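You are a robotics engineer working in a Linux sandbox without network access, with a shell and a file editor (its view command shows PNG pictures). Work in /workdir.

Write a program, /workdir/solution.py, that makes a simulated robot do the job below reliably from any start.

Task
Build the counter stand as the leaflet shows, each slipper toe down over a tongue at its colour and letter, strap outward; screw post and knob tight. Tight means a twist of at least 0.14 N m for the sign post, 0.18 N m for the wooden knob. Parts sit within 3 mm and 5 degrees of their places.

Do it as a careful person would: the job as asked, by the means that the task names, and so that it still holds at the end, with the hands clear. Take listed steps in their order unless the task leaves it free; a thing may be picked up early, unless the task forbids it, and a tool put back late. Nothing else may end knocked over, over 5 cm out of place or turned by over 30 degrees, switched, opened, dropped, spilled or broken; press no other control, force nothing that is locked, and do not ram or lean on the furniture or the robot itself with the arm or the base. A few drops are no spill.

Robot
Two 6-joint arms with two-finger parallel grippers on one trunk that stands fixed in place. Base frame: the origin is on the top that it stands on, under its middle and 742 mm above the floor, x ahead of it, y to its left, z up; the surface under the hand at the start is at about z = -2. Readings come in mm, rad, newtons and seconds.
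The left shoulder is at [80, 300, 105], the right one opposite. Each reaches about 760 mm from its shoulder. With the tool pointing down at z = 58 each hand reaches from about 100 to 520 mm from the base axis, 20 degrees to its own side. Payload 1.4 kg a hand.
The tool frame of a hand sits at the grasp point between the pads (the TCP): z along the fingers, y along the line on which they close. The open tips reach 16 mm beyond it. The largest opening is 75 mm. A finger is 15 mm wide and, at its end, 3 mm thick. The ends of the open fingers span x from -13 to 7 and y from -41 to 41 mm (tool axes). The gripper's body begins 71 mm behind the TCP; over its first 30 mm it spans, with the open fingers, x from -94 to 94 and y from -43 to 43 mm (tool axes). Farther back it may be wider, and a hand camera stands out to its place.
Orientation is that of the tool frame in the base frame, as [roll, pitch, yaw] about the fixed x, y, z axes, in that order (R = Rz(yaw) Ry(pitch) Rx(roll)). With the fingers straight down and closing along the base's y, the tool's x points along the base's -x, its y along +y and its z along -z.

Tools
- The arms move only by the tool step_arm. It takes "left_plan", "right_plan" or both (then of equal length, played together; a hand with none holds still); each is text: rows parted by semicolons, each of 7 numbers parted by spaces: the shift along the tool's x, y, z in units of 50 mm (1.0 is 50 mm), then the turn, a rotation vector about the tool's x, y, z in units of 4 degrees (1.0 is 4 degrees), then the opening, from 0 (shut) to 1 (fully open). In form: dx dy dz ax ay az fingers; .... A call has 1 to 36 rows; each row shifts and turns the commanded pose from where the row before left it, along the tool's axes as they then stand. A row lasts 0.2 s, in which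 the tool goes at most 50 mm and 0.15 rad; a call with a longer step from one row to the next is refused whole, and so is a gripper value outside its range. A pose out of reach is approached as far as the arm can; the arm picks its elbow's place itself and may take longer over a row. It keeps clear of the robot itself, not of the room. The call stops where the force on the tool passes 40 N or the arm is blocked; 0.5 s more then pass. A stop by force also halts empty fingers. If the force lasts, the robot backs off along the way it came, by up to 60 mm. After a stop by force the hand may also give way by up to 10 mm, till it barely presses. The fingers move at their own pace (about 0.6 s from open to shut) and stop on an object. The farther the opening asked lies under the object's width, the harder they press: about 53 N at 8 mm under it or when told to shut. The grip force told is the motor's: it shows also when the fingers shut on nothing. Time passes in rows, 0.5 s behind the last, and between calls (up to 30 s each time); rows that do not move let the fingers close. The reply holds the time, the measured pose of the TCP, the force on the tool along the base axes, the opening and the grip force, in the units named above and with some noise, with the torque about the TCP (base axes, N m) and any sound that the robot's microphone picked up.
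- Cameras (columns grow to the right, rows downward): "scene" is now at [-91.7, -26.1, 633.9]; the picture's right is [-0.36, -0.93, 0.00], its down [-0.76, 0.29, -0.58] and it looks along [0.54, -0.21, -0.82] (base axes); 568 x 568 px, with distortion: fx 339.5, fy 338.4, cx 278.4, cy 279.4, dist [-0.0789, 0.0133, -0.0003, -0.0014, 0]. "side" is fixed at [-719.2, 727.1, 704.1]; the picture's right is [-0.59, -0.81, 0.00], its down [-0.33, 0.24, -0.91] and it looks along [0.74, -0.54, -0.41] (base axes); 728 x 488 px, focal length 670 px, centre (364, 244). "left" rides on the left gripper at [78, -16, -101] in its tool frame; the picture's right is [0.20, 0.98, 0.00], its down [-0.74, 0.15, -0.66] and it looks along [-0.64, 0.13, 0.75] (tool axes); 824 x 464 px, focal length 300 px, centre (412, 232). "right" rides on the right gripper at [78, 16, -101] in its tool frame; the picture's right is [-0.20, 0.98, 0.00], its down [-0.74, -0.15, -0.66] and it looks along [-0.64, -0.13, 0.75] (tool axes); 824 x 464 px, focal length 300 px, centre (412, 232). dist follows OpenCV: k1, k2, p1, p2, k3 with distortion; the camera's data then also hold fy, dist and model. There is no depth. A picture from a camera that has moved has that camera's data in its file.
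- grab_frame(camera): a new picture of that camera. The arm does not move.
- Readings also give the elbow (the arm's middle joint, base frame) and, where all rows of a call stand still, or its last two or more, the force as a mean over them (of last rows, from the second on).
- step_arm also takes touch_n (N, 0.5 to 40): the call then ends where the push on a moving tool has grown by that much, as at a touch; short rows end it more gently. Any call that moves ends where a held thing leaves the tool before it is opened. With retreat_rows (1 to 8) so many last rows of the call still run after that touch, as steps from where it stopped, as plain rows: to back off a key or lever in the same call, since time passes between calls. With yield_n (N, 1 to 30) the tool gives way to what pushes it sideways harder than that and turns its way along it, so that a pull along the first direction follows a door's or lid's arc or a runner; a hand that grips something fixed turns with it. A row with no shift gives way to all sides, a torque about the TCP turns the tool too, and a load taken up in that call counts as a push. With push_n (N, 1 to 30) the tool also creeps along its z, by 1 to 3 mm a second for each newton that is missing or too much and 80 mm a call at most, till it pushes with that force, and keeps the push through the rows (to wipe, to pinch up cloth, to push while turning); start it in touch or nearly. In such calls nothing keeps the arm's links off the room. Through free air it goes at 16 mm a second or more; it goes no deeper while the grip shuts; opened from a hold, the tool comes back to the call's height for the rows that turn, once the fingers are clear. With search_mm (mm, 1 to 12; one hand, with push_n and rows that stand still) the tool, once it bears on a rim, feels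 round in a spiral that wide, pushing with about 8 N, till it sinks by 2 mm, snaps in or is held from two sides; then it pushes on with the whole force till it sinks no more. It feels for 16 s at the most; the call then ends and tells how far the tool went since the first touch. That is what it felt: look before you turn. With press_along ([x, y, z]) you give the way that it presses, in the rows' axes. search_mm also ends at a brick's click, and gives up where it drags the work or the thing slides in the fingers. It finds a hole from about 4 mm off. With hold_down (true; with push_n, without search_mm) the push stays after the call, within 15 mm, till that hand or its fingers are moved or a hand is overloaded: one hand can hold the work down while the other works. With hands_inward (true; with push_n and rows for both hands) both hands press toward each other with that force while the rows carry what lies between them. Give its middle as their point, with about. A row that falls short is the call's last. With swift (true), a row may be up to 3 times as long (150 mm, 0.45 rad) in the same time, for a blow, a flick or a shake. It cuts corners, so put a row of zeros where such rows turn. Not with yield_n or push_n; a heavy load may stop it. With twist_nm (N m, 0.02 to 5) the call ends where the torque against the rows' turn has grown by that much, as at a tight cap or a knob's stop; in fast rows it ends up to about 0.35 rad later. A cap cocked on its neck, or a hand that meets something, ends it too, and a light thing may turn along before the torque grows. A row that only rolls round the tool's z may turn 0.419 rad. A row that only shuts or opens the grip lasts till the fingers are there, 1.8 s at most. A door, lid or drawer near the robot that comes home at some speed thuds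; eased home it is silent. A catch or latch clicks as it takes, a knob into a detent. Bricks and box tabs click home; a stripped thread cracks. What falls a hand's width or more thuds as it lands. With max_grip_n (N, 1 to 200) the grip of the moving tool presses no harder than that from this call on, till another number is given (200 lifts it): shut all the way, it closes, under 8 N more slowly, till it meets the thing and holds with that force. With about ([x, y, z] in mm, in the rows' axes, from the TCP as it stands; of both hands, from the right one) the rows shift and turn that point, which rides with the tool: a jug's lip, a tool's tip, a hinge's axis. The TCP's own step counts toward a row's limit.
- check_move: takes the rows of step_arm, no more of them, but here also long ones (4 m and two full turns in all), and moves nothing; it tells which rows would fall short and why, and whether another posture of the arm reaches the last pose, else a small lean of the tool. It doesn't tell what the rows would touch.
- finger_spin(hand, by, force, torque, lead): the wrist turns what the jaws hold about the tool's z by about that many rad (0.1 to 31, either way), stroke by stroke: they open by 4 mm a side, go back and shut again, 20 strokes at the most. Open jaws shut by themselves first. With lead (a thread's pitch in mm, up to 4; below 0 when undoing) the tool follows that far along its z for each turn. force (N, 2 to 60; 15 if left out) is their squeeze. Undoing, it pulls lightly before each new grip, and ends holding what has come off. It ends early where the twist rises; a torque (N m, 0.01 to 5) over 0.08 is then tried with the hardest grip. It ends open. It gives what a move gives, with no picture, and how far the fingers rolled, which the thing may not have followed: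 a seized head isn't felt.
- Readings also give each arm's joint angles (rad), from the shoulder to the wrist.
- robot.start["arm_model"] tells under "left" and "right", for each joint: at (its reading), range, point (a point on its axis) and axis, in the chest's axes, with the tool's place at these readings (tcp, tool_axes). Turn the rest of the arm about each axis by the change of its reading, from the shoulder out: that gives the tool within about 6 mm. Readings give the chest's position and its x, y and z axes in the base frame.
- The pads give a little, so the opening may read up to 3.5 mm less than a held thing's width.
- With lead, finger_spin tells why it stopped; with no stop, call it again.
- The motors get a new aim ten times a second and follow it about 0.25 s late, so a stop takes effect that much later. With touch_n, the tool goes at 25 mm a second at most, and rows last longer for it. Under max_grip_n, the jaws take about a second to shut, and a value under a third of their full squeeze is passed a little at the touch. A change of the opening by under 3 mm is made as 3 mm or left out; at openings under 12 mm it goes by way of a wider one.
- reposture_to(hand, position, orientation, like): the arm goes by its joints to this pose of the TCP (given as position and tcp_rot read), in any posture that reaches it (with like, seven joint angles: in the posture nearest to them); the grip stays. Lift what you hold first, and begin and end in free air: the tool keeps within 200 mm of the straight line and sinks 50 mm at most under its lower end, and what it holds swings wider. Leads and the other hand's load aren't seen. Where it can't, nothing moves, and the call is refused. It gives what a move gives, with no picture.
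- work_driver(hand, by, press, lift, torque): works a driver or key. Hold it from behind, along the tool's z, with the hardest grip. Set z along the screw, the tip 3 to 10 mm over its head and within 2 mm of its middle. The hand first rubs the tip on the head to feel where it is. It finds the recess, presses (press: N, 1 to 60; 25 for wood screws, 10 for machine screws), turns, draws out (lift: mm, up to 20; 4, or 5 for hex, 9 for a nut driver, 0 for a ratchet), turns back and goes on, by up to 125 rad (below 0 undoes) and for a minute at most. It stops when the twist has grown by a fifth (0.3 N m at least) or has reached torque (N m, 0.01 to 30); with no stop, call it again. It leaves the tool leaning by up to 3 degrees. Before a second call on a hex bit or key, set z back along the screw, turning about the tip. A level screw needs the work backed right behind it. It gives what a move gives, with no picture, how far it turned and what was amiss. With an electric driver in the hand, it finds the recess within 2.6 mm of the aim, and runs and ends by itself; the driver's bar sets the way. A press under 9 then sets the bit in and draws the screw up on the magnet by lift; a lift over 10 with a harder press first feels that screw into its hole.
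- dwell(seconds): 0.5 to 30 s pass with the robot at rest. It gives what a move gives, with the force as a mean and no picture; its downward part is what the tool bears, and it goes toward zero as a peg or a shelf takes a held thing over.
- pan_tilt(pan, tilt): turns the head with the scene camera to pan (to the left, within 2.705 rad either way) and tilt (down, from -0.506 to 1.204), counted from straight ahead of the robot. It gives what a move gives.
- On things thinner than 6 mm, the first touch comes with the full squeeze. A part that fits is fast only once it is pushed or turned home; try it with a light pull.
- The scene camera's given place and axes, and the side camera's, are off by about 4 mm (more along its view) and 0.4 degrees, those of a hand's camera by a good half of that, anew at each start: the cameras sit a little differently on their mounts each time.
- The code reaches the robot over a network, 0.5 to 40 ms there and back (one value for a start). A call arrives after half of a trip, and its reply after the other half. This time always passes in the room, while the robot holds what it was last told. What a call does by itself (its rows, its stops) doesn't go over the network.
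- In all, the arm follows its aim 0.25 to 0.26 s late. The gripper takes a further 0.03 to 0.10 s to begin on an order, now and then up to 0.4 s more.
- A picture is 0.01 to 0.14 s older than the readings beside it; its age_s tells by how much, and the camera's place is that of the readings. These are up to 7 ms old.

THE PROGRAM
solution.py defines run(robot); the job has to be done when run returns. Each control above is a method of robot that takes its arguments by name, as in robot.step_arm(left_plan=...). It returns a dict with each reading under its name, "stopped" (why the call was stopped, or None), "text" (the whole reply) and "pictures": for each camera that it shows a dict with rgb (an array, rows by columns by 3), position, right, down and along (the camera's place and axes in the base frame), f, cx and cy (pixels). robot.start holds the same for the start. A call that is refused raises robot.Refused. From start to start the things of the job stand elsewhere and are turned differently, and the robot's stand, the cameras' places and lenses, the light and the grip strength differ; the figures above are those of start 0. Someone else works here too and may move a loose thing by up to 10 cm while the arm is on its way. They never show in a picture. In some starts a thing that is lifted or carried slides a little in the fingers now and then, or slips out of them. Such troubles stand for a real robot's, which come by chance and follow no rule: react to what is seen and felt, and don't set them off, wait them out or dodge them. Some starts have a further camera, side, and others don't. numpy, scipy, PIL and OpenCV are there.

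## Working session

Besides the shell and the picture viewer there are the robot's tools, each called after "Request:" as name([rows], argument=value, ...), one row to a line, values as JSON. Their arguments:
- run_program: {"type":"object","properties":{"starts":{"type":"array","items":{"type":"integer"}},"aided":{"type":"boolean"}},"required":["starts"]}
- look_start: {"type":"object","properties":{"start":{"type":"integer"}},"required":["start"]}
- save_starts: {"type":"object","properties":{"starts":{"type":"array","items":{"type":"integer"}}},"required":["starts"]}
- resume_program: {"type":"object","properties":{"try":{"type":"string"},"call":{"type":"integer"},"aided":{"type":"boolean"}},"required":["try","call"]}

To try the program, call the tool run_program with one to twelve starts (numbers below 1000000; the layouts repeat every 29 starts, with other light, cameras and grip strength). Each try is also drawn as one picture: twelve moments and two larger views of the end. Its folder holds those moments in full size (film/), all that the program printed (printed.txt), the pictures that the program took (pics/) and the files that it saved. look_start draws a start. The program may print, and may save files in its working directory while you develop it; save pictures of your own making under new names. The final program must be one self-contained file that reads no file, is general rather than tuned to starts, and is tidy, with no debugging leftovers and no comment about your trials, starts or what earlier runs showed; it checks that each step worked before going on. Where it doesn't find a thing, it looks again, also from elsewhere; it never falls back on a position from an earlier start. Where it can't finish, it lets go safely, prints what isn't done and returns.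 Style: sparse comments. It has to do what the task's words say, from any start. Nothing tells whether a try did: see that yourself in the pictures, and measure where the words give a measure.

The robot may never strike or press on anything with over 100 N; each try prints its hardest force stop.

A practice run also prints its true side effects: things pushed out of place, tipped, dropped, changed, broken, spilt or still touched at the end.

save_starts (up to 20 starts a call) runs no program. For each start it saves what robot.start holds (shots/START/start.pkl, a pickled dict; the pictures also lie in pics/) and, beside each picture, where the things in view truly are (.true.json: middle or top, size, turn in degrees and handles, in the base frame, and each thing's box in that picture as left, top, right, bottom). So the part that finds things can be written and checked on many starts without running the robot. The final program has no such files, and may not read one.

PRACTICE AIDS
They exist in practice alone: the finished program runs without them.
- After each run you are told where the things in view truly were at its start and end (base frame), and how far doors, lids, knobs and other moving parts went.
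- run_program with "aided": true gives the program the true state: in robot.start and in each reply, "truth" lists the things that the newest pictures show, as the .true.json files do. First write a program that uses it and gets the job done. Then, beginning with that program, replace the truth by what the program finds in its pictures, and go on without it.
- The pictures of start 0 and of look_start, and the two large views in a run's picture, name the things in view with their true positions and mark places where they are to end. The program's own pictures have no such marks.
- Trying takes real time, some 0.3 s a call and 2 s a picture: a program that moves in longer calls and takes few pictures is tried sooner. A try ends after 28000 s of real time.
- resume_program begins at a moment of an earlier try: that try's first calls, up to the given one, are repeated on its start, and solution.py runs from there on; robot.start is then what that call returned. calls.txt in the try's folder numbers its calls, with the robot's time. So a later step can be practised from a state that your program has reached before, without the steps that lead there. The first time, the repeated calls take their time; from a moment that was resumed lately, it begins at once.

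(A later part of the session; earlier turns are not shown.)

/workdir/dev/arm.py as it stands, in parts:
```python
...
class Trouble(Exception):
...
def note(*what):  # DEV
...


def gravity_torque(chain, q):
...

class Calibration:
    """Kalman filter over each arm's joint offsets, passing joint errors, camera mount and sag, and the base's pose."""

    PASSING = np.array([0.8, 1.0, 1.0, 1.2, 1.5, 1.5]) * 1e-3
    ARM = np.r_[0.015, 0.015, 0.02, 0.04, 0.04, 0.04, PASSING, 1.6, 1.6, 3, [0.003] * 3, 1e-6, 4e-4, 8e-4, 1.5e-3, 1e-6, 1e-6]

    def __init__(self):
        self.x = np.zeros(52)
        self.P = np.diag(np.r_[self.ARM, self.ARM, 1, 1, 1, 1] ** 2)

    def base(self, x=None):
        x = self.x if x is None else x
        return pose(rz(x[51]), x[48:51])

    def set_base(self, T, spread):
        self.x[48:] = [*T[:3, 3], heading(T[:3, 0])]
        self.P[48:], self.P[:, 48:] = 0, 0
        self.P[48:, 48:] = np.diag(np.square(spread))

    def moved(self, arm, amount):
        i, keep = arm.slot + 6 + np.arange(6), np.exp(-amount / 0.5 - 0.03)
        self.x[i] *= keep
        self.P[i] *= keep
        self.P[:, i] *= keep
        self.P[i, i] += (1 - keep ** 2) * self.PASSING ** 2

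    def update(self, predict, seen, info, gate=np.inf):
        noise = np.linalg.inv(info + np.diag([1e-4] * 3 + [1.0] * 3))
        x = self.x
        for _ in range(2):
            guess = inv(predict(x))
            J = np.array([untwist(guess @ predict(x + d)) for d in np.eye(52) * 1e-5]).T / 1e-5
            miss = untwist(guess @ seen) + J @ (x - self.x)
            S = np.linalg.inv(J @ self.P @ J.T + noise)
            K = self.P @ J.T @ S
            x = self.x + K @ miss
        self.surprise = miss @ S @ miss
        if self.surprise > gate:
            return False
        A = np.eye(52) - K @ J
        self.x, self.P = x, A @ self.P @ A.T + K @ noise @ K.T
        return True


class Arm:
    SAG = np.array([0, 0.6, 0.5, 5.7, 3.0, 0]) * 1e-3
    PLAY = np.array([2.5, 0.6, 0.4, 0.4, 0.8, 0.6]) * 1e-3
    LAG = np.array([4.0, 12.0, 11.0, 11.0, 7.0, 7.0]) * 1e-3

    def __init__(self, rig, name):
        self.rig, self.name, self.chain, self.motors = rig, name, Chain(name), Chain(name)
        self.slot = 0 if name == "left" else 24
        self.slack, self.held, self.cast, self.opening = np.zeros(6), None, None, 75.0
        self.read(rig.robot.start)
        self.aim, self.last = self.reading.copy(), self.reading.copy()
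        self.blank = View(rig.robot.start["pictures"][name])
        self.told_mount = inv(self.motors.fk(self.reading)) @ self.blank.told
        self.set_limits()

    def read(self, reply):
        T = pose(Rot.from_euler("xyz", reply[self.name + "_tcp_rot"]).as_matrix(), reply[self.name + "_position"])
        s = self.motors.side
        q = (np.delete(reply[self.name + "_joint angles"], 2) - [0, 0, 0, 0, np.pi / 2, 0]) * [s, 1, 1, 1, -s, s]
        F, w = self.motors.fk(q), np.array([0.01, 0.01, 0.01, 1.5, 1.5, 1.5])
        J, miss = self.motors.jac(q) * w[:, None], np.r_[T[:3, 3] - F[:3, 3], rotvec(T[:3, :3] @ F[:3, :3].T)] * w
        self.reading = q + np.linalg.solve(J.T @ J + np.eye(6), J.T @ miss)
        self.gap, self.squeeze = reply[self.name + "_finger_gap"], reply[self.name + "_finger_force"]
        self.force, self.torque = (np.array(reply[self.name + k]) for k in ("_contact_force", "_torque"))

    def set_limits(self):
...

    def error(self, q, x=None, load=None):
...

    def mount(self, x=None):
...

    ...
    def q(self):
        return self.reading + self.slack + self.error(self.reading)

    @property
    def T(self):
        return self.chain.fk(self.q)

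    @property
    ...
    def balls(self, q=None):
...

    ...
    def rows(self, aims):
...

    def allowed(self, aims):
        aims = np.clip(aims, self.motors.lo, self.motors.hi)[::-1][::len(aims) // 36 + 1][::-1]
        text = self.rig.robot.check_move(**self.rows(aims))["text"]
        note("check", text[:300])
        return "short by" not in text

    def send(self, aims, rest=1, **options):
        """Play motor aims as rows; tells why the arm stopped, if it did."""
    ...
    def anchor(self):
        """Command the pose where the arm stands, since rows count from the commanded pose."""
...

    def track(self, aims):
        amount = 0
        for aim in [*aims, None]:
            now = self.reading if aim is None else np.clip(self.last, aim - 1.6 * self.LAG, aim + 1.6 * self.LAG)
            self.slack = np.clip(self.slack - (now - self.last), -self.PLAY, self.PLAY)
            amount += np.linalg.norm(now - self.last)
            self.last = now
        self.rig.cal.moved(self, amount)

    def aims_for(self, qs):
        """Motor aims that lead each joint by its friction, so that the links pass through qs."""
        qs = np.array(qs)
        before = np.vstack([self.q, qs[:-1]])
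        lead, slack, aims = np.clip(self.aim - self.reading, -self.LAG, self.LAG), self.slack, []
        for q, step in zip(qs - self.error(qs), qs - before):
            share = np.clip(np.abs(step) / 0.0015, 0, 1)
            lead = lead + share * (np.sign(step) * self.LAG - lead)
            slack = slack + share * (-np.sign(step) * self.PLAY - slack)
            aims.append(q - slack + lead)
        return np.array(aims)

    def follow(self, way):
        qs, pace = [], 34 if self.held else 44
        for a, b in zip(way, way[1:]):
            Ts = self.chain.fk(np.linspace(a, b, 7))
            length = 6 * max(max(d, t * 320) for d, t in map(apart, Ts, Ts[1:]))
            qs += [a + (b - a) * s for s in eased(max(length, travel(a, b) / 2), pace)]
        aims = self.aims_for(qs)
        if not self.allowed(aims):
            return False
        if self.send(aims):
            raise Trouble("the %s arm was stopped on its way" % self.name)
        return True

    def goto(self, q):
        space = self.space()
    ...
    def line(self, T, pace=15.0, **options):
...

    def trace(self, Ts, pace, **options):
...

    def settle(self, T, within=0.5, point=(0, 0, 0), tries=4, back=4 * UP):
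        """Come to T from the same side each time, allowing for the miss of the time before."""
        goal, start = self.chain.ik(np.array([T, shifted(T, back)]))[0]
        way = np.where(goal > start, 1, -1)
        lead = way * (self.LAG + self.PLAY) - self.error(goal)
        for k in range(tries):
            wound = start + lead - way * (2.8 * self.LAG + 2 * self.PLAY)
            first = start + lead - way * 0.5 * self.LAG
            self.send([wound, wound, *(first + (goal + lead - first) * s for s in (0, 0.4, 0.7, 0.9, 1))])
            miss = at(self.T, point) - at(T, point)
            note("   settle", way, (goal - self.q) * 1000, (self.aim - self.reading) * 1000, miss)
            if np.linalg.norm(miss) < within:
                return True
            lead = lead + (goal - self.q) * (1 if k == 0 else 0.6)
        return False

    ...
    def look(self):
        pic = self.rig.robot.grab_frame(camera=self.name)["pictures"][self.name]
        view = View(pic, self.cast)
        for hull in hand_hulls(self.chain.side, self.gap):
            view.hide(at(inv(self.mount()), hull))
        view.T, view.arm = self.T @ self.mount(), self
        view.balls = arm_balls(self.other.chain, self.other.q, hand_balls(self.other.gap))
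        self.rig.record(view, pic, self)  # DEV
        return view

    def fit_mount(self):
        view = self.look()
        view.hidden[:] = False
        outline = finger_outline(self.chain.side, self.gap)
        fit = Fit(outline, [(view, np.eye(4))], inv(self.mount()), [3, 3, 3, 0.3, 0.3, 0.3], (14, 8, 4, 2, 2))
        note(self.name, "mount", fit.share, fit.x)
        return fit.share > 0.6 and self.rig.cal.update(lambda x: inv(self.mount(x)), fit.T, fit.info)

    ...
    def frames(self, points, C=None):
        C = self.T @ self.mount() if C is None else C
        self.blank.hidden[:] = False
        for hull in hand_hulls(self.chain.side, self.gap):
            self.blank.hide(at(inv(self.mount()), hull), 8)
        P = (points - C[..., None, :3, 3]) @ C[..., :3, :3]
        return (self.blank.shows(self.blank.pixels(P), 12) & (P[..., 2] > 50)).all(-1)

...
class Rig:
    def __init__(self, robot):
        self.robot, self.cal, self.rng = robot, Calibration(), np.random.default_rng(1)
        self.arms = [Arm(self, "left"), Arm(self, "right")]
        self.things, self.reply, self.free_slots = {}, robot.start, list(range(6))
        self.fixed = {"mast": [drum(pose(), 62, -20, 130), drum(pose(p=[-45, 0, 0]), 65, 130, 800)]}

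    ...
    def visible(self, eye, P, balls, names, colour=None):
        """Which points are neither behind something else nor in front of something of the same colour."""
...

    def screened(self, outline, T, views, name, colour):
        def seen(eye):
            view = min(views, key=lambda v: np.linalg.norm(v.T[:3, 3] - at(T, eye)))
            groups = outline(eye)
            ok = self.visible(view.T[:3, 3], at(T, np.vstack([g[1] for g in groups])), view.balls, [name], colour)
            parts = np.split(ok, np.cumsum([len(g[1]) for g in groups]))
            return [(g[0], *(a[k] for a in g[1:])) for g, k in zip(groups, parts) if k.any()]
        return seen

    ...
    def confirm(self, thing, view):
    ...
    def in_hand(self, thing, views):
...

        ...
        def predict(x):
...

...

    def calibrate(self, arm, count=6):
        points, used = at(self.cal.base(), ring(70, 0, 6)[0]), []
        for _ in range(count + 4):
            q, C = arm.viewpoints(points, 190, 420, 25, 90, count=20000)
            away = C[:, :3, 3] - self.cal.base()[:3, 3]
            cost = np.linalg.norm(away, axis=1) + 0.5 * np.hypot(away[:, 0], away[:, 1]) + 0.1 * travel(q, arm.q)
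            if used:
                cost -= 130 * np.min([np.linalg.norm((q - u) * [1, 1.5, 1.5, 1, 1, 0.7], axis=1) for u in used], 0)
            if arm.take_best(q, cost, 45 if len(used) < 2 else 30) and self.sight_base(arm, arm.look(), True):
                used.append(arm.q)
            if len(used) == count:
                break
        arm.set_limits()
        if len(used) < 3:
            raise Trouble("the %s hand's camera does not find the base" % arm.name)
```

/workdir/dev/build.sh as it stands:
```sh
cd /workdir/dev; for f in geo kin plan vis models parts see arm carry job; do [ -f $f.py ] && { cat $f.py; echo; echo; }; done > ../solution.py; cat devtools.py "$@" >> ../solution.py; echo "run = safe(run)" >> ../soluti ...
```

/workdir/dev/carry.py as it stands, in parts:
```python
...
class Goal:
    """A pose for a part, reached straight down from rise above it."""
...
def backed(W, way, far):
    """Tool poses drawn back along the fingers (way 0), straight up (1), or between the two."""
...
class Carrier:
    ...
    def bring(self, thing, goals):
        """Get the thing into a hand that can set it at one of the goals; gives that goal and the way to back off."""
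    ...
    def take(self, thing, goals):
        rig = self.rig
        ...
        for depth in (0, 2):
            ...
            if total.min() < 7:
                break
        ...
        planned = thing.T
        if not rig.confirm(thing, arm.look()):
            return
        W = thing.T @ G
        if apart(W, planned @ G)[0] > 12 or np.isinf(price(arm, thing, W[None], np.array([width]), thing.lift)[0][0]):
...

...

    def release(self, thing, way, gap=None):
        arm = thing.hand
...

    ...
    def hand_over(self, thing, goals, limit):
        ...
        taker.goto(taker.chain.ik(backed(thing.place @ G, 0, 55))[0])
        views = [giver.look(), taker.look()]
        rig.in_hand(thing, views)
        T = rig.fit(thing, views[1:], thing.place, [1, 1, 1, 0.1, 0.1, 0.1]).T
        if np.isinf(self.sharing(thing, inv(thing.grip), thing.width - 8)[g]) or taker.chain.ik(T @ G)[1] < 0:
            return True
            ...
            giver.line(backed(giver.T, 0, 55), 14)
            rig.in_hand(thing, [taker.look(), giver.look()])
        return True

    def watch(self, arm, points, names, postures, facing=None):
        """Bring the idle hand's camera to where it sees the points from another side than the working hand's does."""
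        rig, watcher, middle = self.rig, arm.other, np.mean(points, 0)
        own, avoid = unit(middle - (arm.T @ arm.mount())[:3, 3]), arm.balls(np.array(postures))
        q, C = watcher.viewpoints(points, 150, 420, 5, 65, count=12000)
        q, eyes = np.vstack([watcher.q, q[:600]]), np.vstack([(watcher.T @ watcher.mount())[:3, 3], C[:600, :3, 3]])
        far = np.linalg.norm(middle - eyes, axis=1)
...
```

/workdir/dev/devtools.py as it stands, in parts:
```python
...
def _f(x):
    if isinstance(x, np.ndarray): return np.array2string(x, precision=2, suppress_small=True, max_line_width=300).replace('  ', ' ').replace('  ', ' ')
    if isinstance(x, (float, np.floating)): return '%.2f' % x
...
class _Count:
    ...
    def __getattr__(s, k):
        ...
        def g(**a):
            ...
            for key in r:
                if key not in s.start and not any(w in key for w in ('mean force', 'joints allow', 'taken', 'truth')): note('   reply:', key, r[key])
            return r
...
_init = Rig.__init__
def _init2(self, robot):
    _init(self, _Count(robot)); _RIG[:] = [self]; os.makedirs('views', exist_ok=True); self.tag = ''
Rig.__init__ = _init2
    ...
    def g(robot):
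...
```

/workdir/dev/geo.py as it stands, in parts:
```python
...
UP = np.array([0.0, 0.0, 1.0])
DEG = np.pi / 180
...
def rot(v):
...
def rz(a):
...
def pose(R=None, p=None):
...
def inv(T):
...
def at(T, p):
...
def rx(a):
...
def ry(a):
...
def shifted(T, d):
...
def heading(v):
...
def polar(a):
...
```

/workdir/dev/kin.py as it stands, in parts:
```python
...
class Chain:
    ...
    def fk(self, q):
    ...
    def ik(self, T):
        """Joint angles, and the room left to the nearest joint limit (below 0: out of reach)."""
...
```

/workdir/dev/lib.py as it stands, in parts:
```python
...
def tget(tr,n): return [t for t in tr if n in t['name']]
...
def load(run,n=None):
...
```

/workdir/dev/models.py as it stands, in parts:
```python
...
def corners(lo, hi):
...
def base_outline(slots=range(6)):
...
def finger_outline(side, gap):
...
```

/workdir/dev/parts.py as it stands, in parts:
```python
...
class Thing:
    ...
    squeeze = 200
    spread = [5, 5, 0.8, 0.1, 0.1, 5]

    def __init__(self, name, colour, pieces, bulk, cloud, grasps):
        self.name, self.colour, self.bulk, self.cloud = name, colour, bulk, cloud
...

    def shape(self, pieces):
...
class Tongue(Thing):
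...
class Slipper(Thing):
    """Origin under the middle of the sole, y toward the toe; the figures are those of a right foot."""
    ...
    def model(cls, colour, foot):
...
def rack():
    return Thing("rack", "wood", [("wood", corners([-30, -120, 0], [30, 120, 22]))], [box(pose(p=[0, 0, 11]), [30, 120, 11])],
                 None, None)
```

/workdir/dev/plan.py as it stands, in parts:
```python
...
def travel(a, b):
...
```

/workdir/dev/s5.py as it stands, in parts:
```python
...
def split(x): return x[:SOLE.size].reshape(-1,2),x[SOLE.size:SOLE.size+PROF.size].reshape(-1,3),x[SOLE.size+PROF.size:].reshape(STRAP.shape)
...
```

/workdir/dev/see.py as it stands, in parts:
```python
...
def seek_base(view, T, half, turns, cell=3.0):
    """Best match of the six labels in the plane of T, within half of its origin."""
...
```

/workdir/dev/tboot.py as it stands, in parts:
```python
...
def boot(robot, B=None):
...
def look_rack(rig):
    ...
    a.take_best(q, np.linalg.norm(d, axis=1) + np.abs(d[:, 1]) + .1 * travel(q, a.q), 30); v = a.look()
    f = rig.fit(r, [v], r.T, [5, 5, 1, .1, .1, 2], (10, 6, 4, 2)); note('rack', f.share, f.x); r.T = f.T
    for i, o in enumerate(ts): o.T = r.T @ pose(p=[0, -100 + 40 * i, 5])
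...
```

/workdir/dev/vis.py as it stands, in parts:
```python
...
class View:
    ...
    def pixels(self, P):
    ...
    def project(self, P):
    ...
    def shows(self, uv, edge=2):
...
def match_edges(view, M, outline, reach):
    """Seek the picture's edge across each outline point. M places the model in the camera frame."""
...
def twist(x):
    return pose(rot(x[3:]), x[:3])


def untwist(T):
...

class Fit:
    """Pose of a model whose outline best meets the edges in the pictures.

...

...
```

```bash
cd /workdir/dev && cp arm.py old/arm1.py && cp vis.py old/vis1.py && cp carry.py old/carry1.py && python3 - <<'EOF'
import re
s=open('vis.py').read()
i=s.index('class Fit:')
s=s[:i]+'''def variance(spread):
    return np.diag(np.square(np.multiply(spread, [1, 1, 1, DEG, DEG, DEG])))


class Fit:
    """Pose of a model whose outline best meets the picture's edges; prior is the covariance of the first guess."""

    def __init__(self, outline, view, guess, prior, reach=8):
        stiff = np.diag([0] * 6 + [1 / 0.4 ** 2])
        stiff[:6, :6] = np.linalg.inv(prior + variance([0.01] * 6))
        nudge = np.array([1e-2] * 3 + [1e-4] * 3 + [1e-2])
        x, M = np.zeros(7), inv(view.T) @ guess

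        def misses(x):
            return ((view.pixels(at(M @ twist(x), P)) - hit) * n).sum(1) + x[6]

        for reach in [r for r in (24, 16, 10, 6, 4, 3, 2) if r <= max(reach * 1.3, 3)]:
            P, hit, n, self.shown = match_edges(view, M @ twist(x), outline, reach)
            for scale in (0.8, 0.4, 0.3):
                r = misses(x)
                J = np.array([(misses(x + d) - r) / e for d, e in zip(np.diag(nudge), nudge)]).T
                w = 1 / (1 + (r / max(scale * reach, 0.6)) ** 2) ** 2 / max(1.0, 0.5 * reach) ** 2
                H = J.T @ (J * w[:, None]) + stiff
                x = x - np.linalg.solve(H, J.T @ (w * r) + stiff @ x)
        self.x, self.T, self.hits = x, guess @ twist(x), hit
        self.cover = np.linalg.inv(H)[:6, :6]
        self.info = np.linalg.inv(self.cover) - stiff[:6, :6]
        self.met = float(np.exp(-0.5 * (misses(x) / 1.2) ** 2).sum())
        self.share = self.met / max(self.shown, 1)
'''
s=s.replace("return pose(rot(x[3:]), x[:3])","return pose(rot(x[3:6]), x[:3])")
open('vis.py','w').write(s)

s=open('arm.py').read()
a=s.index('class Calibration:'); b=s.index('class Arm:')
s=s[:a]+'''class Calibration:
    """Kalman filter over each arm's joint offsets, passing joint errors, camera mount and sag, the base's pose, and
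    the errors in the poses of the part in the hand and of one part at rest."""

    PASSING = np.array([0.8, 1.0, 1.0, 1.2, 1.5, 1.5]) * 1e-3
    ARM = np.r_[0.015, 0.015, 0.02, 0.04, 0.04, 0.04, PASSING, 1.6, 1.6, 3, [0.003] * 3, 1e-6, 4e-4, 8e-4, 1.5e-3, 1e-6, 1e-6]
    BASE, HELD, RESTING = slice(48, 52), slice(52, 58), slice(58, 64)

    def __init__(self):
        self.x = np.zeros(64)
        self.P = np.diag(np.r_[self.ARM, self.ARM, np.zeros(16)] ** 2)

    def base(self, x=None):
        x = self.x if x is None else x
        return pose(rz(x[51]), x[48:51])

    def reset(self, slot, cover, value=0):
        self.P[slot], self.P[:, slot] = 0, 0
        self.x[slot], self.P[slot, slot] = value, cover

    def set_base(self, T, spread):
        self.reset(self.BASE, np.diag(np.square(spread)), [*T[:3, 3], heading(T[:3, 0])])

    def moved(self, arm, amount):
        i, keep = arm.slot + 6 + np.arange(6), np.exp(-amount / 0.5 - 0.1)
        self.x[i] *= keep
        self.P[i] *= keep
        self.P[:, i] *= keep
        self.P[i, i] += (1 - keep ** 2) * self.PASSING ** 2

    def slopes(self, predict, x):
        guess = inv(predict(x))
        return np.array([untwist(guess @ predict(x + d)) for d in np.eye(64) * 1e-5]).T / 1e-5

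    def doubt(self, predict):
        J = self.slopes(predict, self.x)
        return J @ self.P @ J.T

    def update(self, predict, seen, info, floor=0.0, gate=np.inf):
        noise = np.linalg.inv(info + np.diag([1e-4] * 3 + [1.0] * 3)) + floor
        x = self.x
        for _ in range(2):
            J = self.slopes(predict, x)
            miss = untwist(inv(predict(x)) @ seen) + J @ (x - self.x)
            S = np.linalg.inv(J @ self.P @ J.T + noise)
            K = self.P @ J.T @ S
            x = self.x + K @ miss
        self.surprise = miss @ S @ miss
        if self.surprise > gate:
            return False
        A = np.eye(64) - K @ J
        self.x, self.P = x, A @ self.P @ A.T + K @ noise @ K.T
        return True


class Drive:
    """Learns how far each joint stays off its aim: friction, which grows with the load, and a bias."""

    def __init__(self):
        self.x = np.array([[3.6, 4, 0.5, 7, 7.5, 6.8], [0, 1.05, 1.65, 2, 4, 0], [0] * 6, [0] * 6]).T * 1e-3
        spread = np.array([[1, 1.5, 1, 2, 1.5, 1.5], [0, 0.2, 0.3, 1, 2, 0], [0, 0.5, 0.9, 2, 2, 0], [1, 1.5, 1.5, 2, 1, 1]])
        self.P = np.array([np.diag(np.square(s * 1e-3)) for s in spread.T])

    def lag(self, load):
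        return self.x[:, 0] + self.x[:, 1] * np.abs(load)

    def bias(self, load):
        return self.x[:, 2] * load + self.x[:, 3]

    def learn(self, way, load, off):
        for j in np.flatnonzero(way):
            h, P = np.array([-way[j], -way[j] * abs(load[j]), load[j], 1]), self.P[j]
            P[3, 3] += 0.0004 ** 2
            gain = P @ h / (h @ P @ h + 0.003 ** 2)
            self.x[j] += gain * np.clip(off[j] - h @ self.x[j], -0.01, 0.01)
            P -= np.outer(gain, h @ P)


'''+s[b:]
s=s.replace("    LAG = np.array([4.0, 12.0, 11.0, 11.0, 7.0, 7.0]) * 1e-3\n","")
s=s.replace("        self.slot = 0 if name == \"left\" else 24\n","        self.slot, self.drive = 0 if name == \"left\" else 24, Drive()\n")
s=s.replace('''        text = self.rig.robot.check_move(**self.rows(aims))["text"]
        note("check", text[:300])
        return "short by" not in text
''','''        return "short by" not in self.rig.robot.check_move(**self.rows(aims))["text"]
''')
a=s.index('    def track(self, aims):'); b=s.index('    def follow(self')
s=s[:a]+'''    def track(self, aims):
        amount, lag = 0, 1.4 * self.drive.lag(self.load)
        self.way = np.zeros(6)
        for aim in [*aims, None]:
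            now = self.reading
            if aim is not None:
                aim = aim + self.drive.bias(self.load)
                now = np.clip(self.last, aim - lag, aim + lag)
                self.way = np.sign(aim - now) * (np.abs(aim - now) > 0.9 * lag)
            self.slack = np.clip(self.slack - (now - self.last), -self.PLAY, self.PLAY)
            amount += np.linalg.norm(now - self.last)
            self.last = now
        self.rig.cal.moved(self, amount)

    def learn(self):
        self.drive.learn(self.way, self.load, self.reading - self.aim)

    def aims_for(self, qs):
        """Motor aims that lead each joint by its friction, so that the links pass through qs."""
        qs = np.array(qs)
        before, loads = np.vstack([self.q, qs[:-1]]), gravity_torque(self.motors, qs)
        lags, biases = self.drive.lag(loads), self.drive.bias(loads)
        lead, slack, aims = np.clip((self.aim + biases[0] - self.reading) / lags[0], -1, 1), self.slack, []
        for q, step, lag in zip(qs - self.error(qs, None, loads) - biases, qs - before, lags):
            share = np.clip(np.abs(step) / 0.0015, 0, 1)
            lead = lead + share * (np.sign(step) - lead)
            slack = slack + share * (-np.sign(step) * self.PLAY - slack)
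            aims.append(q - slack + lead * lag)
        return np.array(aims)

'''+s[b:]
s=s.replace('''            raise Trouble("the %s arm was stopped on its way" % self.name)
        return True
''','''            raise Trouble("the %s arm was stopped on its way" % self.name)
        self.learn()
        return True
''')
s=s.replace('''        self.gap, self.squeeze =''','''        self.load = gravity_torque(self.motors, self.reading)
        self.gap, self.squeeze =''')
s=s.replace('''        return self.reading + self.slack + self.error(self.reading)

    @property
    def T(self):
        return self.chain.fk(self.q)
''','''        return self.reading + self.slack + self.error(self.reading, None, self.load)

    def tool(self, x=None):
        return self.chain.fk(self.reading + self.slack + self.error(self.reading, x, self.load))

    T = property(tool)

    def camera(self, x=None):
        return self.tool(x) @ self.mount(x)
''')
a=s.index("        way = np.where(goal > start, 1, -1)"); b=s.index("            miss = at(self.T, point)")
s=s[:a]+'''        way, load = np.where(goal > start, 1, -1), gravity_torque(self.motors, goal)
        lag = self.drive.lag(load)
        lead = way * (lag + self.PLAY) - self.error(goal) - self.drive.bias(load)
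        for k in range(tries):
            wound = start + lead - way * (2.8 * lag + 2 * self.PLAY)
            first = start + lead - way * 0.5 * lag
            self.send([wound, wound, *(first + (goal + lead - first) * s for s in (0, 0.4, 0.7, 0.9, 1))])
            self.learn()
'''+s[b:]
s=s.replace("view.T, view.arm = self.T @ self.mount(), self","view.T, view.arm = self.camera(), self")
s=s.replace("C = self.T @ self.mount() if C is None else C","C = self.camera() if C is None else C")
s=s.replace('''        view.hidden[:] = False
        outline = finger_outline(self.chain.side, self.gap)
        fit = Fit(outline, [(view, np.eye(4))], inv(self.mount()), [3, 3, 3, 0.3, 0.3, 0.3], (14, 8, 4, 2, 2))
''','''        view.hidden[:], view.T = False, np.eye(4)
        fit = Fit(finger_outline(self.chain.side, self.gap), view, inv(self.mount()), variance([3, 3, 3, 0.3, 0.3, 0.3]), 16)
''')
s=s.replace('''        self.things, self.reply, self.free_slots = {}, robot.start, list(range(6))
''','''        self.things, self.reply, self.free_slots, self.resting = {}, robot.start, list(range(6)), None
''')
a=s.index("    def screened(self"); b=s.index("    def calibrate(self")
s=s[:a]+'''    def screened(self, outline, T, view, name, colour):
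        def seen(eye):
            groups = outline(eye)
            ok = self.visible(view.T[:3, 3], at(T, np.vstack([g[1] for g in groups])), view.balls, [name], colour)
            parts = np.split(ok, np.cumsum([len(g[1]) for g in groups]))
            return [(g[0], *(a[k] for a in g[1:])) for g, k in zip(groups, parts) if k.any()]
        return seen

    def fit(self, thing, view, guess, prior, reach=6):
        return Fit(self.screened(thing.outline, guess, view, thing.name, thing.colour), view, guess, prior, reach)

    def loosen(self, thing, spread, pivot=None):
        """Take the thing's pose as uncertain by spread (mm, degrees): about the TCP if it is held, else about pivot."""
        A = inv(thing.grip) if thing.hand else np.eye(4) if pivot is None else pivot
        J = np.array([untwist(A @ twist(d) @ inv(A)) for d in np.eye(6) * 1e-5]).T / 1e-5
        self.cal.reset(self.cal.HELD if thing.hand else self.cal.RESTING, J @ variance(spread) @ J.T)
        if not thing.hand:
            self.resting = thing

    def update(self, view, place, fit, floor=0.0, gate=60):
        cal, arm = self.cal, view.arm
        ok = cal.update(lambda x: inv(arm.camera(x)) @ place(x), inv(view.T) @ fit.T, fit.info, floor, gate)
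        for thing in filter(None, (a.held for a in self.arms)):
            thing.grip = thing.grip @ twist(cal.x[cal.HELD])
        if self.resting:
            self.resting.T = self.resting.T @ twist(cal.x[cal.RESTING])
        cal.x[cal.HELD] = cal.x[cal.RESTING] = 0
        return ok

    def sight(self, thing, view, share=0.5):
        """Correct the poses of a loosened thing and of the arms by a picture from a hand that has not moved since."""
        cal, arm = self.cal, view.arm

        def place(x):
            return thing.hand.tool(x) @ thing.grip @ twist(x[cal.HELD]) if thing.hand else thing.T @ twist(x[cal.RESTING])

        view.T = arm.camera()
        prior = cal.doubt(lambda x: inv(arm.camera(x)) @ place(x)) + thing.vagueness
        trials = [view.project(at(thing.place @ twist(d), thing.cloud[:, :3])) for d in (0 * prior[0], *np.linalg.cholesky(prior).T)]
        reach = 2 + 2 * np.sqrt(np.square(trials[1:] - trials[0]).sum((0, 2)))[view.shows(trials[0], -0)].max(initial=2)
        fit = self.fit(thing, view, thing.place, 2 * prior, min(reach, 16))
        fit.ok = fit.met > 12 and fit.share > share and self.update(view, place, fit, thing.vagueness)
        note("  sight", thing.name, arm.name, fit.ok, fit.shown, fit.share, round(reach), fit.x * [1, 1, 1, 57, 57, 57, 1], cal.surprise)
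        return fit

    def sight_base(self, view, rough=False):
        guess, view.T = self.cal.base(), view.arm.camera()
        if rough:
            guess = seek_base(view, guess, 70, [0])[1]
            guess = Fit(base_outline([]), view, guess, variance([15, 15, 15, 4, 4, 4]), 12).T
        prior = variance([5, 5, 5, 1, 1, 1] if rough else [2, 2, 2, 0.3, 0.3, 0.3])
        fit = Fit(self.screened(base_outline(self.free_slots), guess, view, "base", None), view, guess, prior, 4)
        ok = fit.met > 25 and fit.share > 0.5 and self.update(view, self.cal.base, fit, variance([0.08] * 3 + [0.03] * 3))
        note("  base", view.arm.name, ok, round(fit.met), fit.share, fit.x * [1, 1, 1, 57, 57, 57, 1], getattr(self.cal, "surprise", 0))
        return ok

    def observe(self, arms, *things):
        """Look through the hands' cameras; tells for each thing whether it showed about where it was expected."""
        views = [arm.look() for arm in arms]
        for view in views:
            self.sight_base(view)
        return [any([self.sight(thing, view).ok for view in views]) for thing in things]

'''+s[b:]
s=s.replace("self.sight_base(arm, arm.look(), True)","self.sight_base(arm.look(), True)")
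s=s.replace("view.shows(trials[0], -0)","view.shows(trials[0])")
open('arm.py','w').write(s)

s=open('carry.py').read()
s=s.replace('''        if not rig.confirm(thing, arm.look()):
            return
''','''        rig.loosen(thing, thing.spread)
        if not rig.observe([arm], thing)[0]:
            return rig.find(thing)
''')
s=s.replace('''        views = [giver.look(), taker.look()]
        rig.in_hand(thing, views)
        T = rig.fit(thing, views[1:], thing.place, [1, 1, 1, 0.1, 0.1, 0.1]).T
''','''        self.check_held(thing)
        T = thing.place
''')
s=s.replace("            rig.in_hand(thing, [taker.look(), giver.look()])\n","            self.check_held(thing)\n")
s=s.replace('''    def release(self''','''    def check_held(self, thing, spread=(2, 1, 2, 1.5, 3, 1.5), beside=()):
        self.rig.loosen(thing, spread)
        if not self.rig.observe([thing.hand, thing.hand.other], *beside, thing)[-1]:
            raise Trouble("the %s is not in the hand as expected" % thing.name)

    def release(self''')
s=s.replace("(arm.T @ arm.mount())","arm.camera()").replace("(watcher.T @ watcher.mount())","watcher.camera()")
open('carry.py','w').write(s)
s=open('parts.py').read()
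s=s.replace("    spread = [5, 5, 0.8, 0.1, 0.1, 5]\n","    spread = [5, 5, 0.8, 0.1, 0.1, 5]\n    vagueness = variance([0.1, 0.1, 0.2, 0.1, 0.1, 0.3])\n")
s=s.replace("                 None, None)","                 balls([0, -100, 11], [0, 100, 11], 30, 3), None)")
open('parts.py','w').write(s)

s=open('devtools.py').read()
s=s.replace("'taken', 'truth')","'taken', 'truth', 'in reach')")
s=s.replace("    if isinstance(x, np.ndarray): return np.array2string(x, precision=2, suppress_small=True, max_line_width=300).replace('  ', ' ').replace('  ', ' ')","    if isinstance(x, np.ndarray): return '[' + ' '.join(('%.1f' if np.abs(x).max() > 1.01 else '%.2f') % v for v in x.ravel()) + ']'")
s+='''
def _state(o, skip): return {k: v for k, v in vars(o).items() if k not in skip}
def checkpoint(rig, label=''):
    d = dict(cal=vars(rig.cal), rig=_state(rig, ('robot', 'cal', 'arms', 'things', 'reply', 'resting', 'views')),
             arms=[dict(_state(a, ('rig', 'chain', 'motors', 'drive', 'blank', 'held')), drive=vars(a.drive)) for a in rig.arms],
             things={k: dict(_state(t, ('outline', 'hand', 'hands', 'grasps', 'widths', 'costs', 'pieces', 'points', 'bulk', 'cloud')), kind=type(t).__name__, hand=t.hand and t.hand.name) for k, t in rig.things.items()})
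    pickle.dump(d, open('cp%d.pkl' % rig.robot.n, 'wb')); note('CHECKPOINT', rig.robot.n, label)
def restore(robot):
    import base64, zlib
    d = pickle.loads(zlib.decompress(base64.b64decode(_CP))); rig = Rig(robot, d['pics']); rig.robot.n = d['n']; rig.robot.truth = rig.robot.truth or []
    vars(rig.cal).update(d['cal']); vars(rig).update(d['rig'])
    for a, s in zip(rig.arms, d['arms']): vars(a.drive).update(s.pop('drive')); vars(a).update(s); a.set_limits(); note('restored', a.name, (a.reading - (a.read(robot.start) or a.reading)) * 1000)
    for k, s in d['things'].items():
        kind, hand = s.pop('kind'), s.pop('hand')
        t = rig.things[k] = rack() if k == 'rack' else Tongue(k) if kind == 'Tongue' else Slipper(k, s['colour']) if kind == 'Slipper' else globals()[kind]()
        vars(t).update(s)
        if kind == 'Slipper' and t.foot: t.shape(t.model(t.colour, t.foot))
        if hand: t.hand = rig.arms[hand == 'right']; t.hand.held = t
    return rig
'''
s=s.replace('''def _init2(self, robot):
    _init(self, _Count(robot));''','''def _init2(self, robot, pics=None):
    robot = _Count(robot)
    if pics: robot.start = dict(robot.start, pictures={k: dict(p, rgb=np.full(p['rgb'], 99, np.uint8)) for k, p in pics.items()})
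    _init(self, robot);''')
open('devtools.py','w').write(s)
EOF
cat > mkcp.py <<'EOF'
# python3 mkcp.py RUN N  -> cp.py
import sys,pickle,glob,zlib,base64,cv2
r=glob.glob(f'/workdir/runs/{sys.argv[1]}*')[0]; n=int(sys.argv[2])
d=pickle.load(open(f'{r}/cp{n}.pkl','rb')); d['n']=n; d['pics']={}
for f in sorted(glob.glob(r+'/views/*.pkl')):
    v=pickle.load(open(f,'rb'))
    if v['cam'] not in d['pics']: d['pics'][v['cam']]=dict(v['pic'],rgb=cv2.imdecode(v['pic']['rgb'],1).shape)
    if {'left','right'}<=set(d['pics']): break
open('/workdir/dev/cp.py','w').write('_CP = %r\n'%base64.b64encode(zlib.compress(pickle.dumps(d))))
EOF
python3 - <<'EOF'
s=open('/workdir/dev/tboot.py').read()
a=s.index("    f = rig.fit(r, [v]"); 
s=s[:a]+'''    rig.sight_base(v); v.T = a.camera()
    f = rig.fit(r, v, r.T, variance([5, 5, 1, .1, .1, 2]), 10); note('rack', f.share, f.x); r.T = f.T
    for i, o in enumerate(ts): o.T = r.T @ pose(p=[0, -100 + 40 * i, 5])
    for o in ts:
        F = [rig.fit(o, v, o.T @ pose(rx(k * DEG), [0, k * .15, 0]), variance([.3, .4, .3, .7, .2, .3]), 4) for k in (-3, 0, 3)]
        f = max(F, key=lambda f: f.met); o.T = f.T; note(o.name, [round(f.share, 2) for f in F], untwist(inv(r.T) @ o.T) * [1, 1, 1, 57, 57, 57])
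def off(o, goal): return untwist(inv(goal) @ o.place) * [1, 1, 1, 57, 57, 57]
'''
open('/workdir/dev/tboot.py','w').write(s)
EOF
grep -n "confirm\|TAKE\|closed" ../runs/009_start6/log.txt | cut -c1-200 | head -20
```

```text
65:  82.2 TAKE tongue 0 left grasp 80 [ 0. 0. 93.] [ 0. 0.5 -0.87] 36 cost 0.62 1.27 0.00
69:  87.0 confirm tongue 0 22 0.92 [ 1.69 -0.16 -0.15 0. 0.27 0.02] [0.74 1.51 0.71 0.48 0.42 1. ]
70:  92.2 closed 34.80 36 52.20 [3. 0.2 0.38] [ 2.09 0.83 1.39 -0.05 0.48 0.13]
111: 130.3 TAKE tongue 1 right grasp 36 [ 0. 0. 103.] [-0.87 0. -0.5 ] 4 cost 0.45 0.81 0.00
117: 139.0 confirm tongue 1 81 0.91 [-0.06 -0.06 -0.09 -0.3 0.02 -0.18] [1.98 0.32 0.65 0.2 0.5 0.32]
118: 144.2 closed 3.00 4 51.50 [-0.95 -0.58 -2.57] [-1.27 -0.9 -1.17 -0.02 0.04 0.02]
156: 177.1 TAKE tongue 2 right grasp 38 [ 0. 0. 103.] [-0.94 0. -0.34] 4 cost 0.89 1.43 0.00
162: 188.7 confirm tongue 2 84 0.82 [ 0.12 -0.14 0.09 -0.13 0.01 -0.01] [1.96 0.31 0.77 0.21 0.5 0.33]
163: 194.1 closed 3.00 4 52.20 [-0.03 0.25 -3.79] [ 0.4 -0.34 -1.21 -0.05 -0.26 -0.13]
205: 230.4 TAKE tongue 3 left grasp 80 [ 0. 0. 93.] [ 0. 0.5 -0.87] 36 cost 0.45 1.17 0.00
211: 249.7 confirm tongue 3 22 0.72 [ 2.05 0.36 -0.03 -0.05 0.25 -0.01] [0.78 1.95 0.8 0.5 0.44 1. ]
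212: 255.4 closed 35.10 36 52.00 [ 1.1 0.49 -3.09] [2.25 0.14 0.08 0.08 0.34 0.12]
271: 316.2 TAKE tongue 4 left grasp 82 [ 0. 0. 93.] [ 0. 0.64 -0.77] 36 cost 0.47 0.90 0.00
275: 320.8 confirm tongue 4 24 0.72 [ 1.28 0.26 -0. -0.03 0.13 -0.01] [0.74 1.96 0.8 0.5 0.43 1. ]
276: 326.1 closed 35.10 36 52.30 [ 1.54 1.01 -2.34] [ 0.69 0.9 -0.35 -0.01 -0.05 0.14]
318: 364.8 TAKE tongue 5 left grasp 82 [ 0. 0. 93.] [ 0. 0.64 -0.77] 36 cost 0.37 1.29 0.00
322: 370.1 confirm tongue 5 81 0.76 [ 1.82 -1.91 -1.28 0.25 0.06 -0.01] [0.36 1.01 0.42 0.47 0.26 0.99]
323: 376.0 closed 35.10 36 52.20 [ 2.58 1.81 -3.11] [ 1.96 0.28 -2.14 0.01 0.01 0.01]
```

```bash
cd /workdir/dev && cat > t7.py <<'EOF'
def tilt_in(a, o, M):
    c = pose(p=[18, 0, 0])
    def P(x, y, z, tilt, lean): return M @ pose(p=[x, y, z]) @ c @ pose(ry(tilt * DEG) @ rx(-lean * DEG)) @ inv(c) @ inv(o.grip)
    corner = lambda: at(inv(M), at(o.place, [18, 0, 0]))
    a.trace([P(-5, -5, 4, 9, 6), P(-5, -4, -3, 9, 6)], 3); note('  B touch', corner())
    a.trace([P(-5, 4.5, -4, 9, 6)], 1); note('  B swept', corner())
    a.trace([P(3, 0, -5, 9, 0)], 2); note('  B end', corner())
    a.trace([P(3, 0, -5, 0, 0), P(0, 0, -10, 0, 0)], 3); note('  B up', corner())
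def search_in(a, o, M):
    a.line(shifted(M, -1 * UP) @ inv(o.grip), 2)
    r = a.send([], 3, push_n=8, search_mm=4, press_along=(a.T[:3, :3].T @ -UP).tolist()); note(r, a.rig.reply['text'][:300].replace('\n', ' | '), off(o, M))
    a.anchor(); note('anchored', off(o, M), a.rig.reply['text'][:200].replace('\n', ' | '))
def run(robot):
    rig = boot(robot); look_rack(rig); car = Carrier(rig); checkpoint(rig, 'boot')
    B = rig.cal.base()
    slots = sorted(range(6), key=lambda k: -at(B, polar(k * 60 * DEG) * 82)[0])
    for i, k in enumerate(slots):
        o = rig.things['tongue %d' % i]; rig.tag = o.name
        L = [pose(rz((k * 60 + a) * DEG), polar(k * 60 * DEG) * 82) for a in (90, -90)]
        goals = [Goal(shifted(rig.cal.base() @ l, -18 * UP), 40) for l in L]
        g, way = car.bring(o, goals); l = L[goals.index(g)]; a = o.hand
        mouth = lambda z=0: shifted(rig.cal.base() @ l, z * UP)
        tool = lambda z: mouth(z) @ inv(o.grip)
        car.travel(a, a.chain.ik(tool(20))[0])
        car.watch(a, at(mouth(), corners([-18, 0, 2], [18, 0, 70])), [o.name], a.chain.ik(np.array([tool(20), tool(-18), backed(tool(-18), way, 50)]))[0], mouth()[:3, 1])
        car.check_held(o); note('OFF', off(o, mouth()))
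        for t in range(8):
            a.line(tool(7), 5); a.learn(); car.check_held(o, [.5, .2, .5, .3, 1, .3]); note('OFF', off(o, mouth()))
            e = np.r_[rig.rng.uniform(-1.5, 1.5, 2), 0] * (t < 3)
            f = search_in if t == 0 else tilt_in
            f(a, o, mouth() @ pose(p=e)); ok = off(o, mouth())[2] < -4.5
            note('TRIAL', f.__name__, o.width, e, ok, off(o, mouth()))
            if ok and t >= 2: break
        else: return
        for z in (-16, -22):
            a.line(tool(z), 3); note('  push', z, off(o, mouth()), a.force)
        car.release(o, way); rig.free_slots.remove(k)
        o.T = mouth(-22); rig.loosen(o, [.3, .3, 3, 2, 1, .7], pose(p=[0, 0, 11])); ok = rig.observe(rig.arms, o)
        note('DONE', i, ok, off(o, mouth()), [(t['centre'], t['tilt'], t['foot_top_z']) for t in tget('tongue') if np.linalg.norm(t['centre'] - at(o.T, o.middle)) < 20])
    checkpoint(rig, 'tongues')
EOF
sh build.sh tboot.py t7.py
```

```text
(no output)
```

Request:
run_program(starts=[6,18], aided=true)

```text
start 6: the program ran to its end; ended at 575 s after 260 calls; force stops 0; side effects: stand tongue4 is still touched; picture: runs/010_start6/film.png
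truly, at the start (base frame, mm): stand base middle [376.0, 105.0, 20.0], turned -90.0 degrees; small orange right-foot slipper middle [366.0, -208.0, 24.0], turned 2.0 degrees; small orange left-foot slipper middle [490.0, 437.0, 24.0], turned -176.0 degrees; small purple right-foot slipper middle [194.0, 447.0, 24.0], turned 89.0 degrees; small purple left-foot slipper middle [509.0, -249.0, 24.0], turned -13.0 degrees; small teal right-foot slipper middle [90.0, -116.0, 24.0], turned -83.0 degrees; small teal left-foot slipper middle [350.0, 491.0, 24.0], turned 169.0 degrees; wooden tongue middle [283.0, 288.0, 66.0], turned -90.0 degrees; wooden tongue middle [317.0, 287.0, 66.0], turned -90.0 degrees; wooden tongue middle [357.0, 287.0, 66.0], turned -90.0 degrees; wooden tongue middle [403.0, 287.0, 66.0], turned -90.0 degrees; wooden tongue middle [443.0, 287.0, 66.0], turned -90.0 degrees; wooden tongue middle [477.0, 286.0, 66.0], turned -90.0 degrees; stand sign middle [612.0, -95.0, 25.0], turned -109.0 degrees; sign post middle [581.0, 29.0, 139.0], turned -117.0 degrees; wooden knob middle [181.0, -25.0, 14.0], turned 99.0 degrees
truly, at the end (base frame, mm): stand base middle [376.0, 105.0, 20.0], turned -90.0 degrees; small orange right-foot slipper middle [366.0, -208.0, 24.0], turned 2.0 degrees; small orange left-foot slipper middle [490.0, 437.0, 24.0], turned -176.0 degrees; small purple right-foot slipper middle [194.0, 447.0, 24.0], turned 89.0 degrees; small purple left-foot slipper middle [509.0, -249.0, 24.0], turned -13.0 degrees; small teal right-foot slipper middle [90.0, -116.0, 24.0], turned -83.0 degrees; small teal left-foot slipper middle [350.0, 491.0, 24.0], turned 169.0 degrees; wooden tongue middle [447.0, 146.0, 67.0], turned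 -60.0 degrees; wooden tongue middle [447.0, 64.0, 67.0], turned -120.0 degrees; wooden tongue middle [377.0, 187.0, 67.0], turned -180.0 degrees; wooden tongue middle [376.0, 23.0, 67.0], turned 179.0 degrees; wooden tongue middle [302.0, 147.0, 98.0], turned -121.0 degrees; wooden tongue middle [474.0, 285.0, 66.0], turned -90.0 degrees; stand sign middle [612.0, -95.0, 25.0], turned -109.0 degrees; sign post middle [581.0, 29.0, 139.0], turned -117.0 degrees; wooden knob middle [181.0, -25.0, 14.0], turned 99.0 degrees
CRASH olution.py", line 1635, in run
    a.line(tool(7), 5); a.learn(); car.check_held(o, [.5, .2, .5, .3, 1, .3]); note('OFF', off(o, mouth()))
                                   ~~~~~~~~~~~~~~^^^^^^^^^^^^^^^^^^^^^^^^^^^^
  File "solution.py", line 1416, in check_held
    raise Trouble("the %s is not in the hand as expected" % thing.name)
<run_path>.Trouble: the tongue 4 is not in the hand as expected

start 18: the program ran to its end; ended at 232 s after 113 calls; force stops 0; side effects: stand tongue1 is still touched; picture: runs/010_start18/film.png
truly, at the start (base frame, mm): stand base middle [375.0, 205.0, 14.0], turned -98.0 degrees; small orange right-foot slipper middle [368.0, -142.0, 18.0], turned 6.0 degrees; small orange left-foot slipper middle [492.0, 510.0, 18.0], turned -178.0 degrees; small purple right-foot slipper middle [136.0, 597.0, 18.0], turned 3.0 degrees; small purple left-foot slipper middle [578.0, -195.0, 18.0], turned 92.0 degrees; small teal right-foot slipper middle [258.0, -113.0, 18.0], turned 1.0 degrees; small teal left-foot slipper middle [398.0, 581.0, 18.0], turned -180.0 degrees; wooden tongue middle [196.0, 446.0, 60.0], turned -100.0 degrees; wooden tongue middle [229.0, 440.0, 60.0], turned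 -100.0 degrees; wooden tongue middle [269.0, 433.0, 60.0], turned -100.0 degrees; wooden tongue middle [314.0, 425.0, 60.0], turned -100.0 degrees; wooden tongue middle [354.0, 418.0, 60.0], turned -100.0 degrees; wooden tongue middle [387.0, 412.0, 60.0], turned -100.0 degrees; stand sign middle [276.0, 16.0, 19.0], turned -177.0 degrees; sign post middle [580.0, 118.0, 133.0], turned -128.0 degrees; wooden knob middle [131.0, 55.0, 8.0], turned -2.0 degrees
truly, at the end (base frame, mm): stand base middle [375.0, 205.0, 14.0], turned -98.0 degrees; small orange right-foot slipper middle [368.0, -142.0, 18.0], turned 6.0 degrees; small orange left-foot slipper middle [492.0, 510.0, 18.0], turned -178.0 degrees; small purple right-foot slipper middle [136.0, 597.0, 18.0], turned 3.0 degrees; small purple left-foot slipper middle [578.0, -195.0, 18.0], turned 92.0 degrees; small teal right-foot slipper middle [258.0, -113.0, 18.0], turned 1.0 degrees; small teal left-foot slipper middle [398.0, 581.0, 18.0], turned -180.0 degrees; wooden tongue middle [454.0, 236.0, 61.0], turned -68.0 degrees; wooden tongue middle [436.0, 157.0, 90.0], turned -129.0 degrees; wooden tongue middle [269.0, 433.0, 60.0], turned -100.0 degrees; wooden tongue middle [314.0, 425.0, 60.0], turned -100.0 degrees; wooden tongue middle [353.0, 418.0, 60.0], turned -100.0 degrees; wooden tongue middle [387.0, 412.0, 60.0], turned -100.0 degrees; stand sign middle [276.0, 16.0, 19.0], turned -177.0 degrees; sign post middle [580.0, 118.0, 133.0], turned -128.0 degrees; wooden knob middle [131.0, 55.0, 8.0], turned -2.0 degrees
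CRASH olution.py", line 1635, in run
    a.line(tool(7), 5); a.learn(); car.check_held(o, [.5, .2, .5, .3, 1, .3]); note('OFF', off(o, mouth()))
                                   ~~~~~~~~~~~~~~^^^^^^^^^^^^^^^^^^^^^^^^^^^^
  File "solution.py", line 1416, in check_held
    raise Trouble("the %s is not in the hand as expected" % thing.name)
<run_path>.Trouble: the tongue 1 is not in the hand as expected
```

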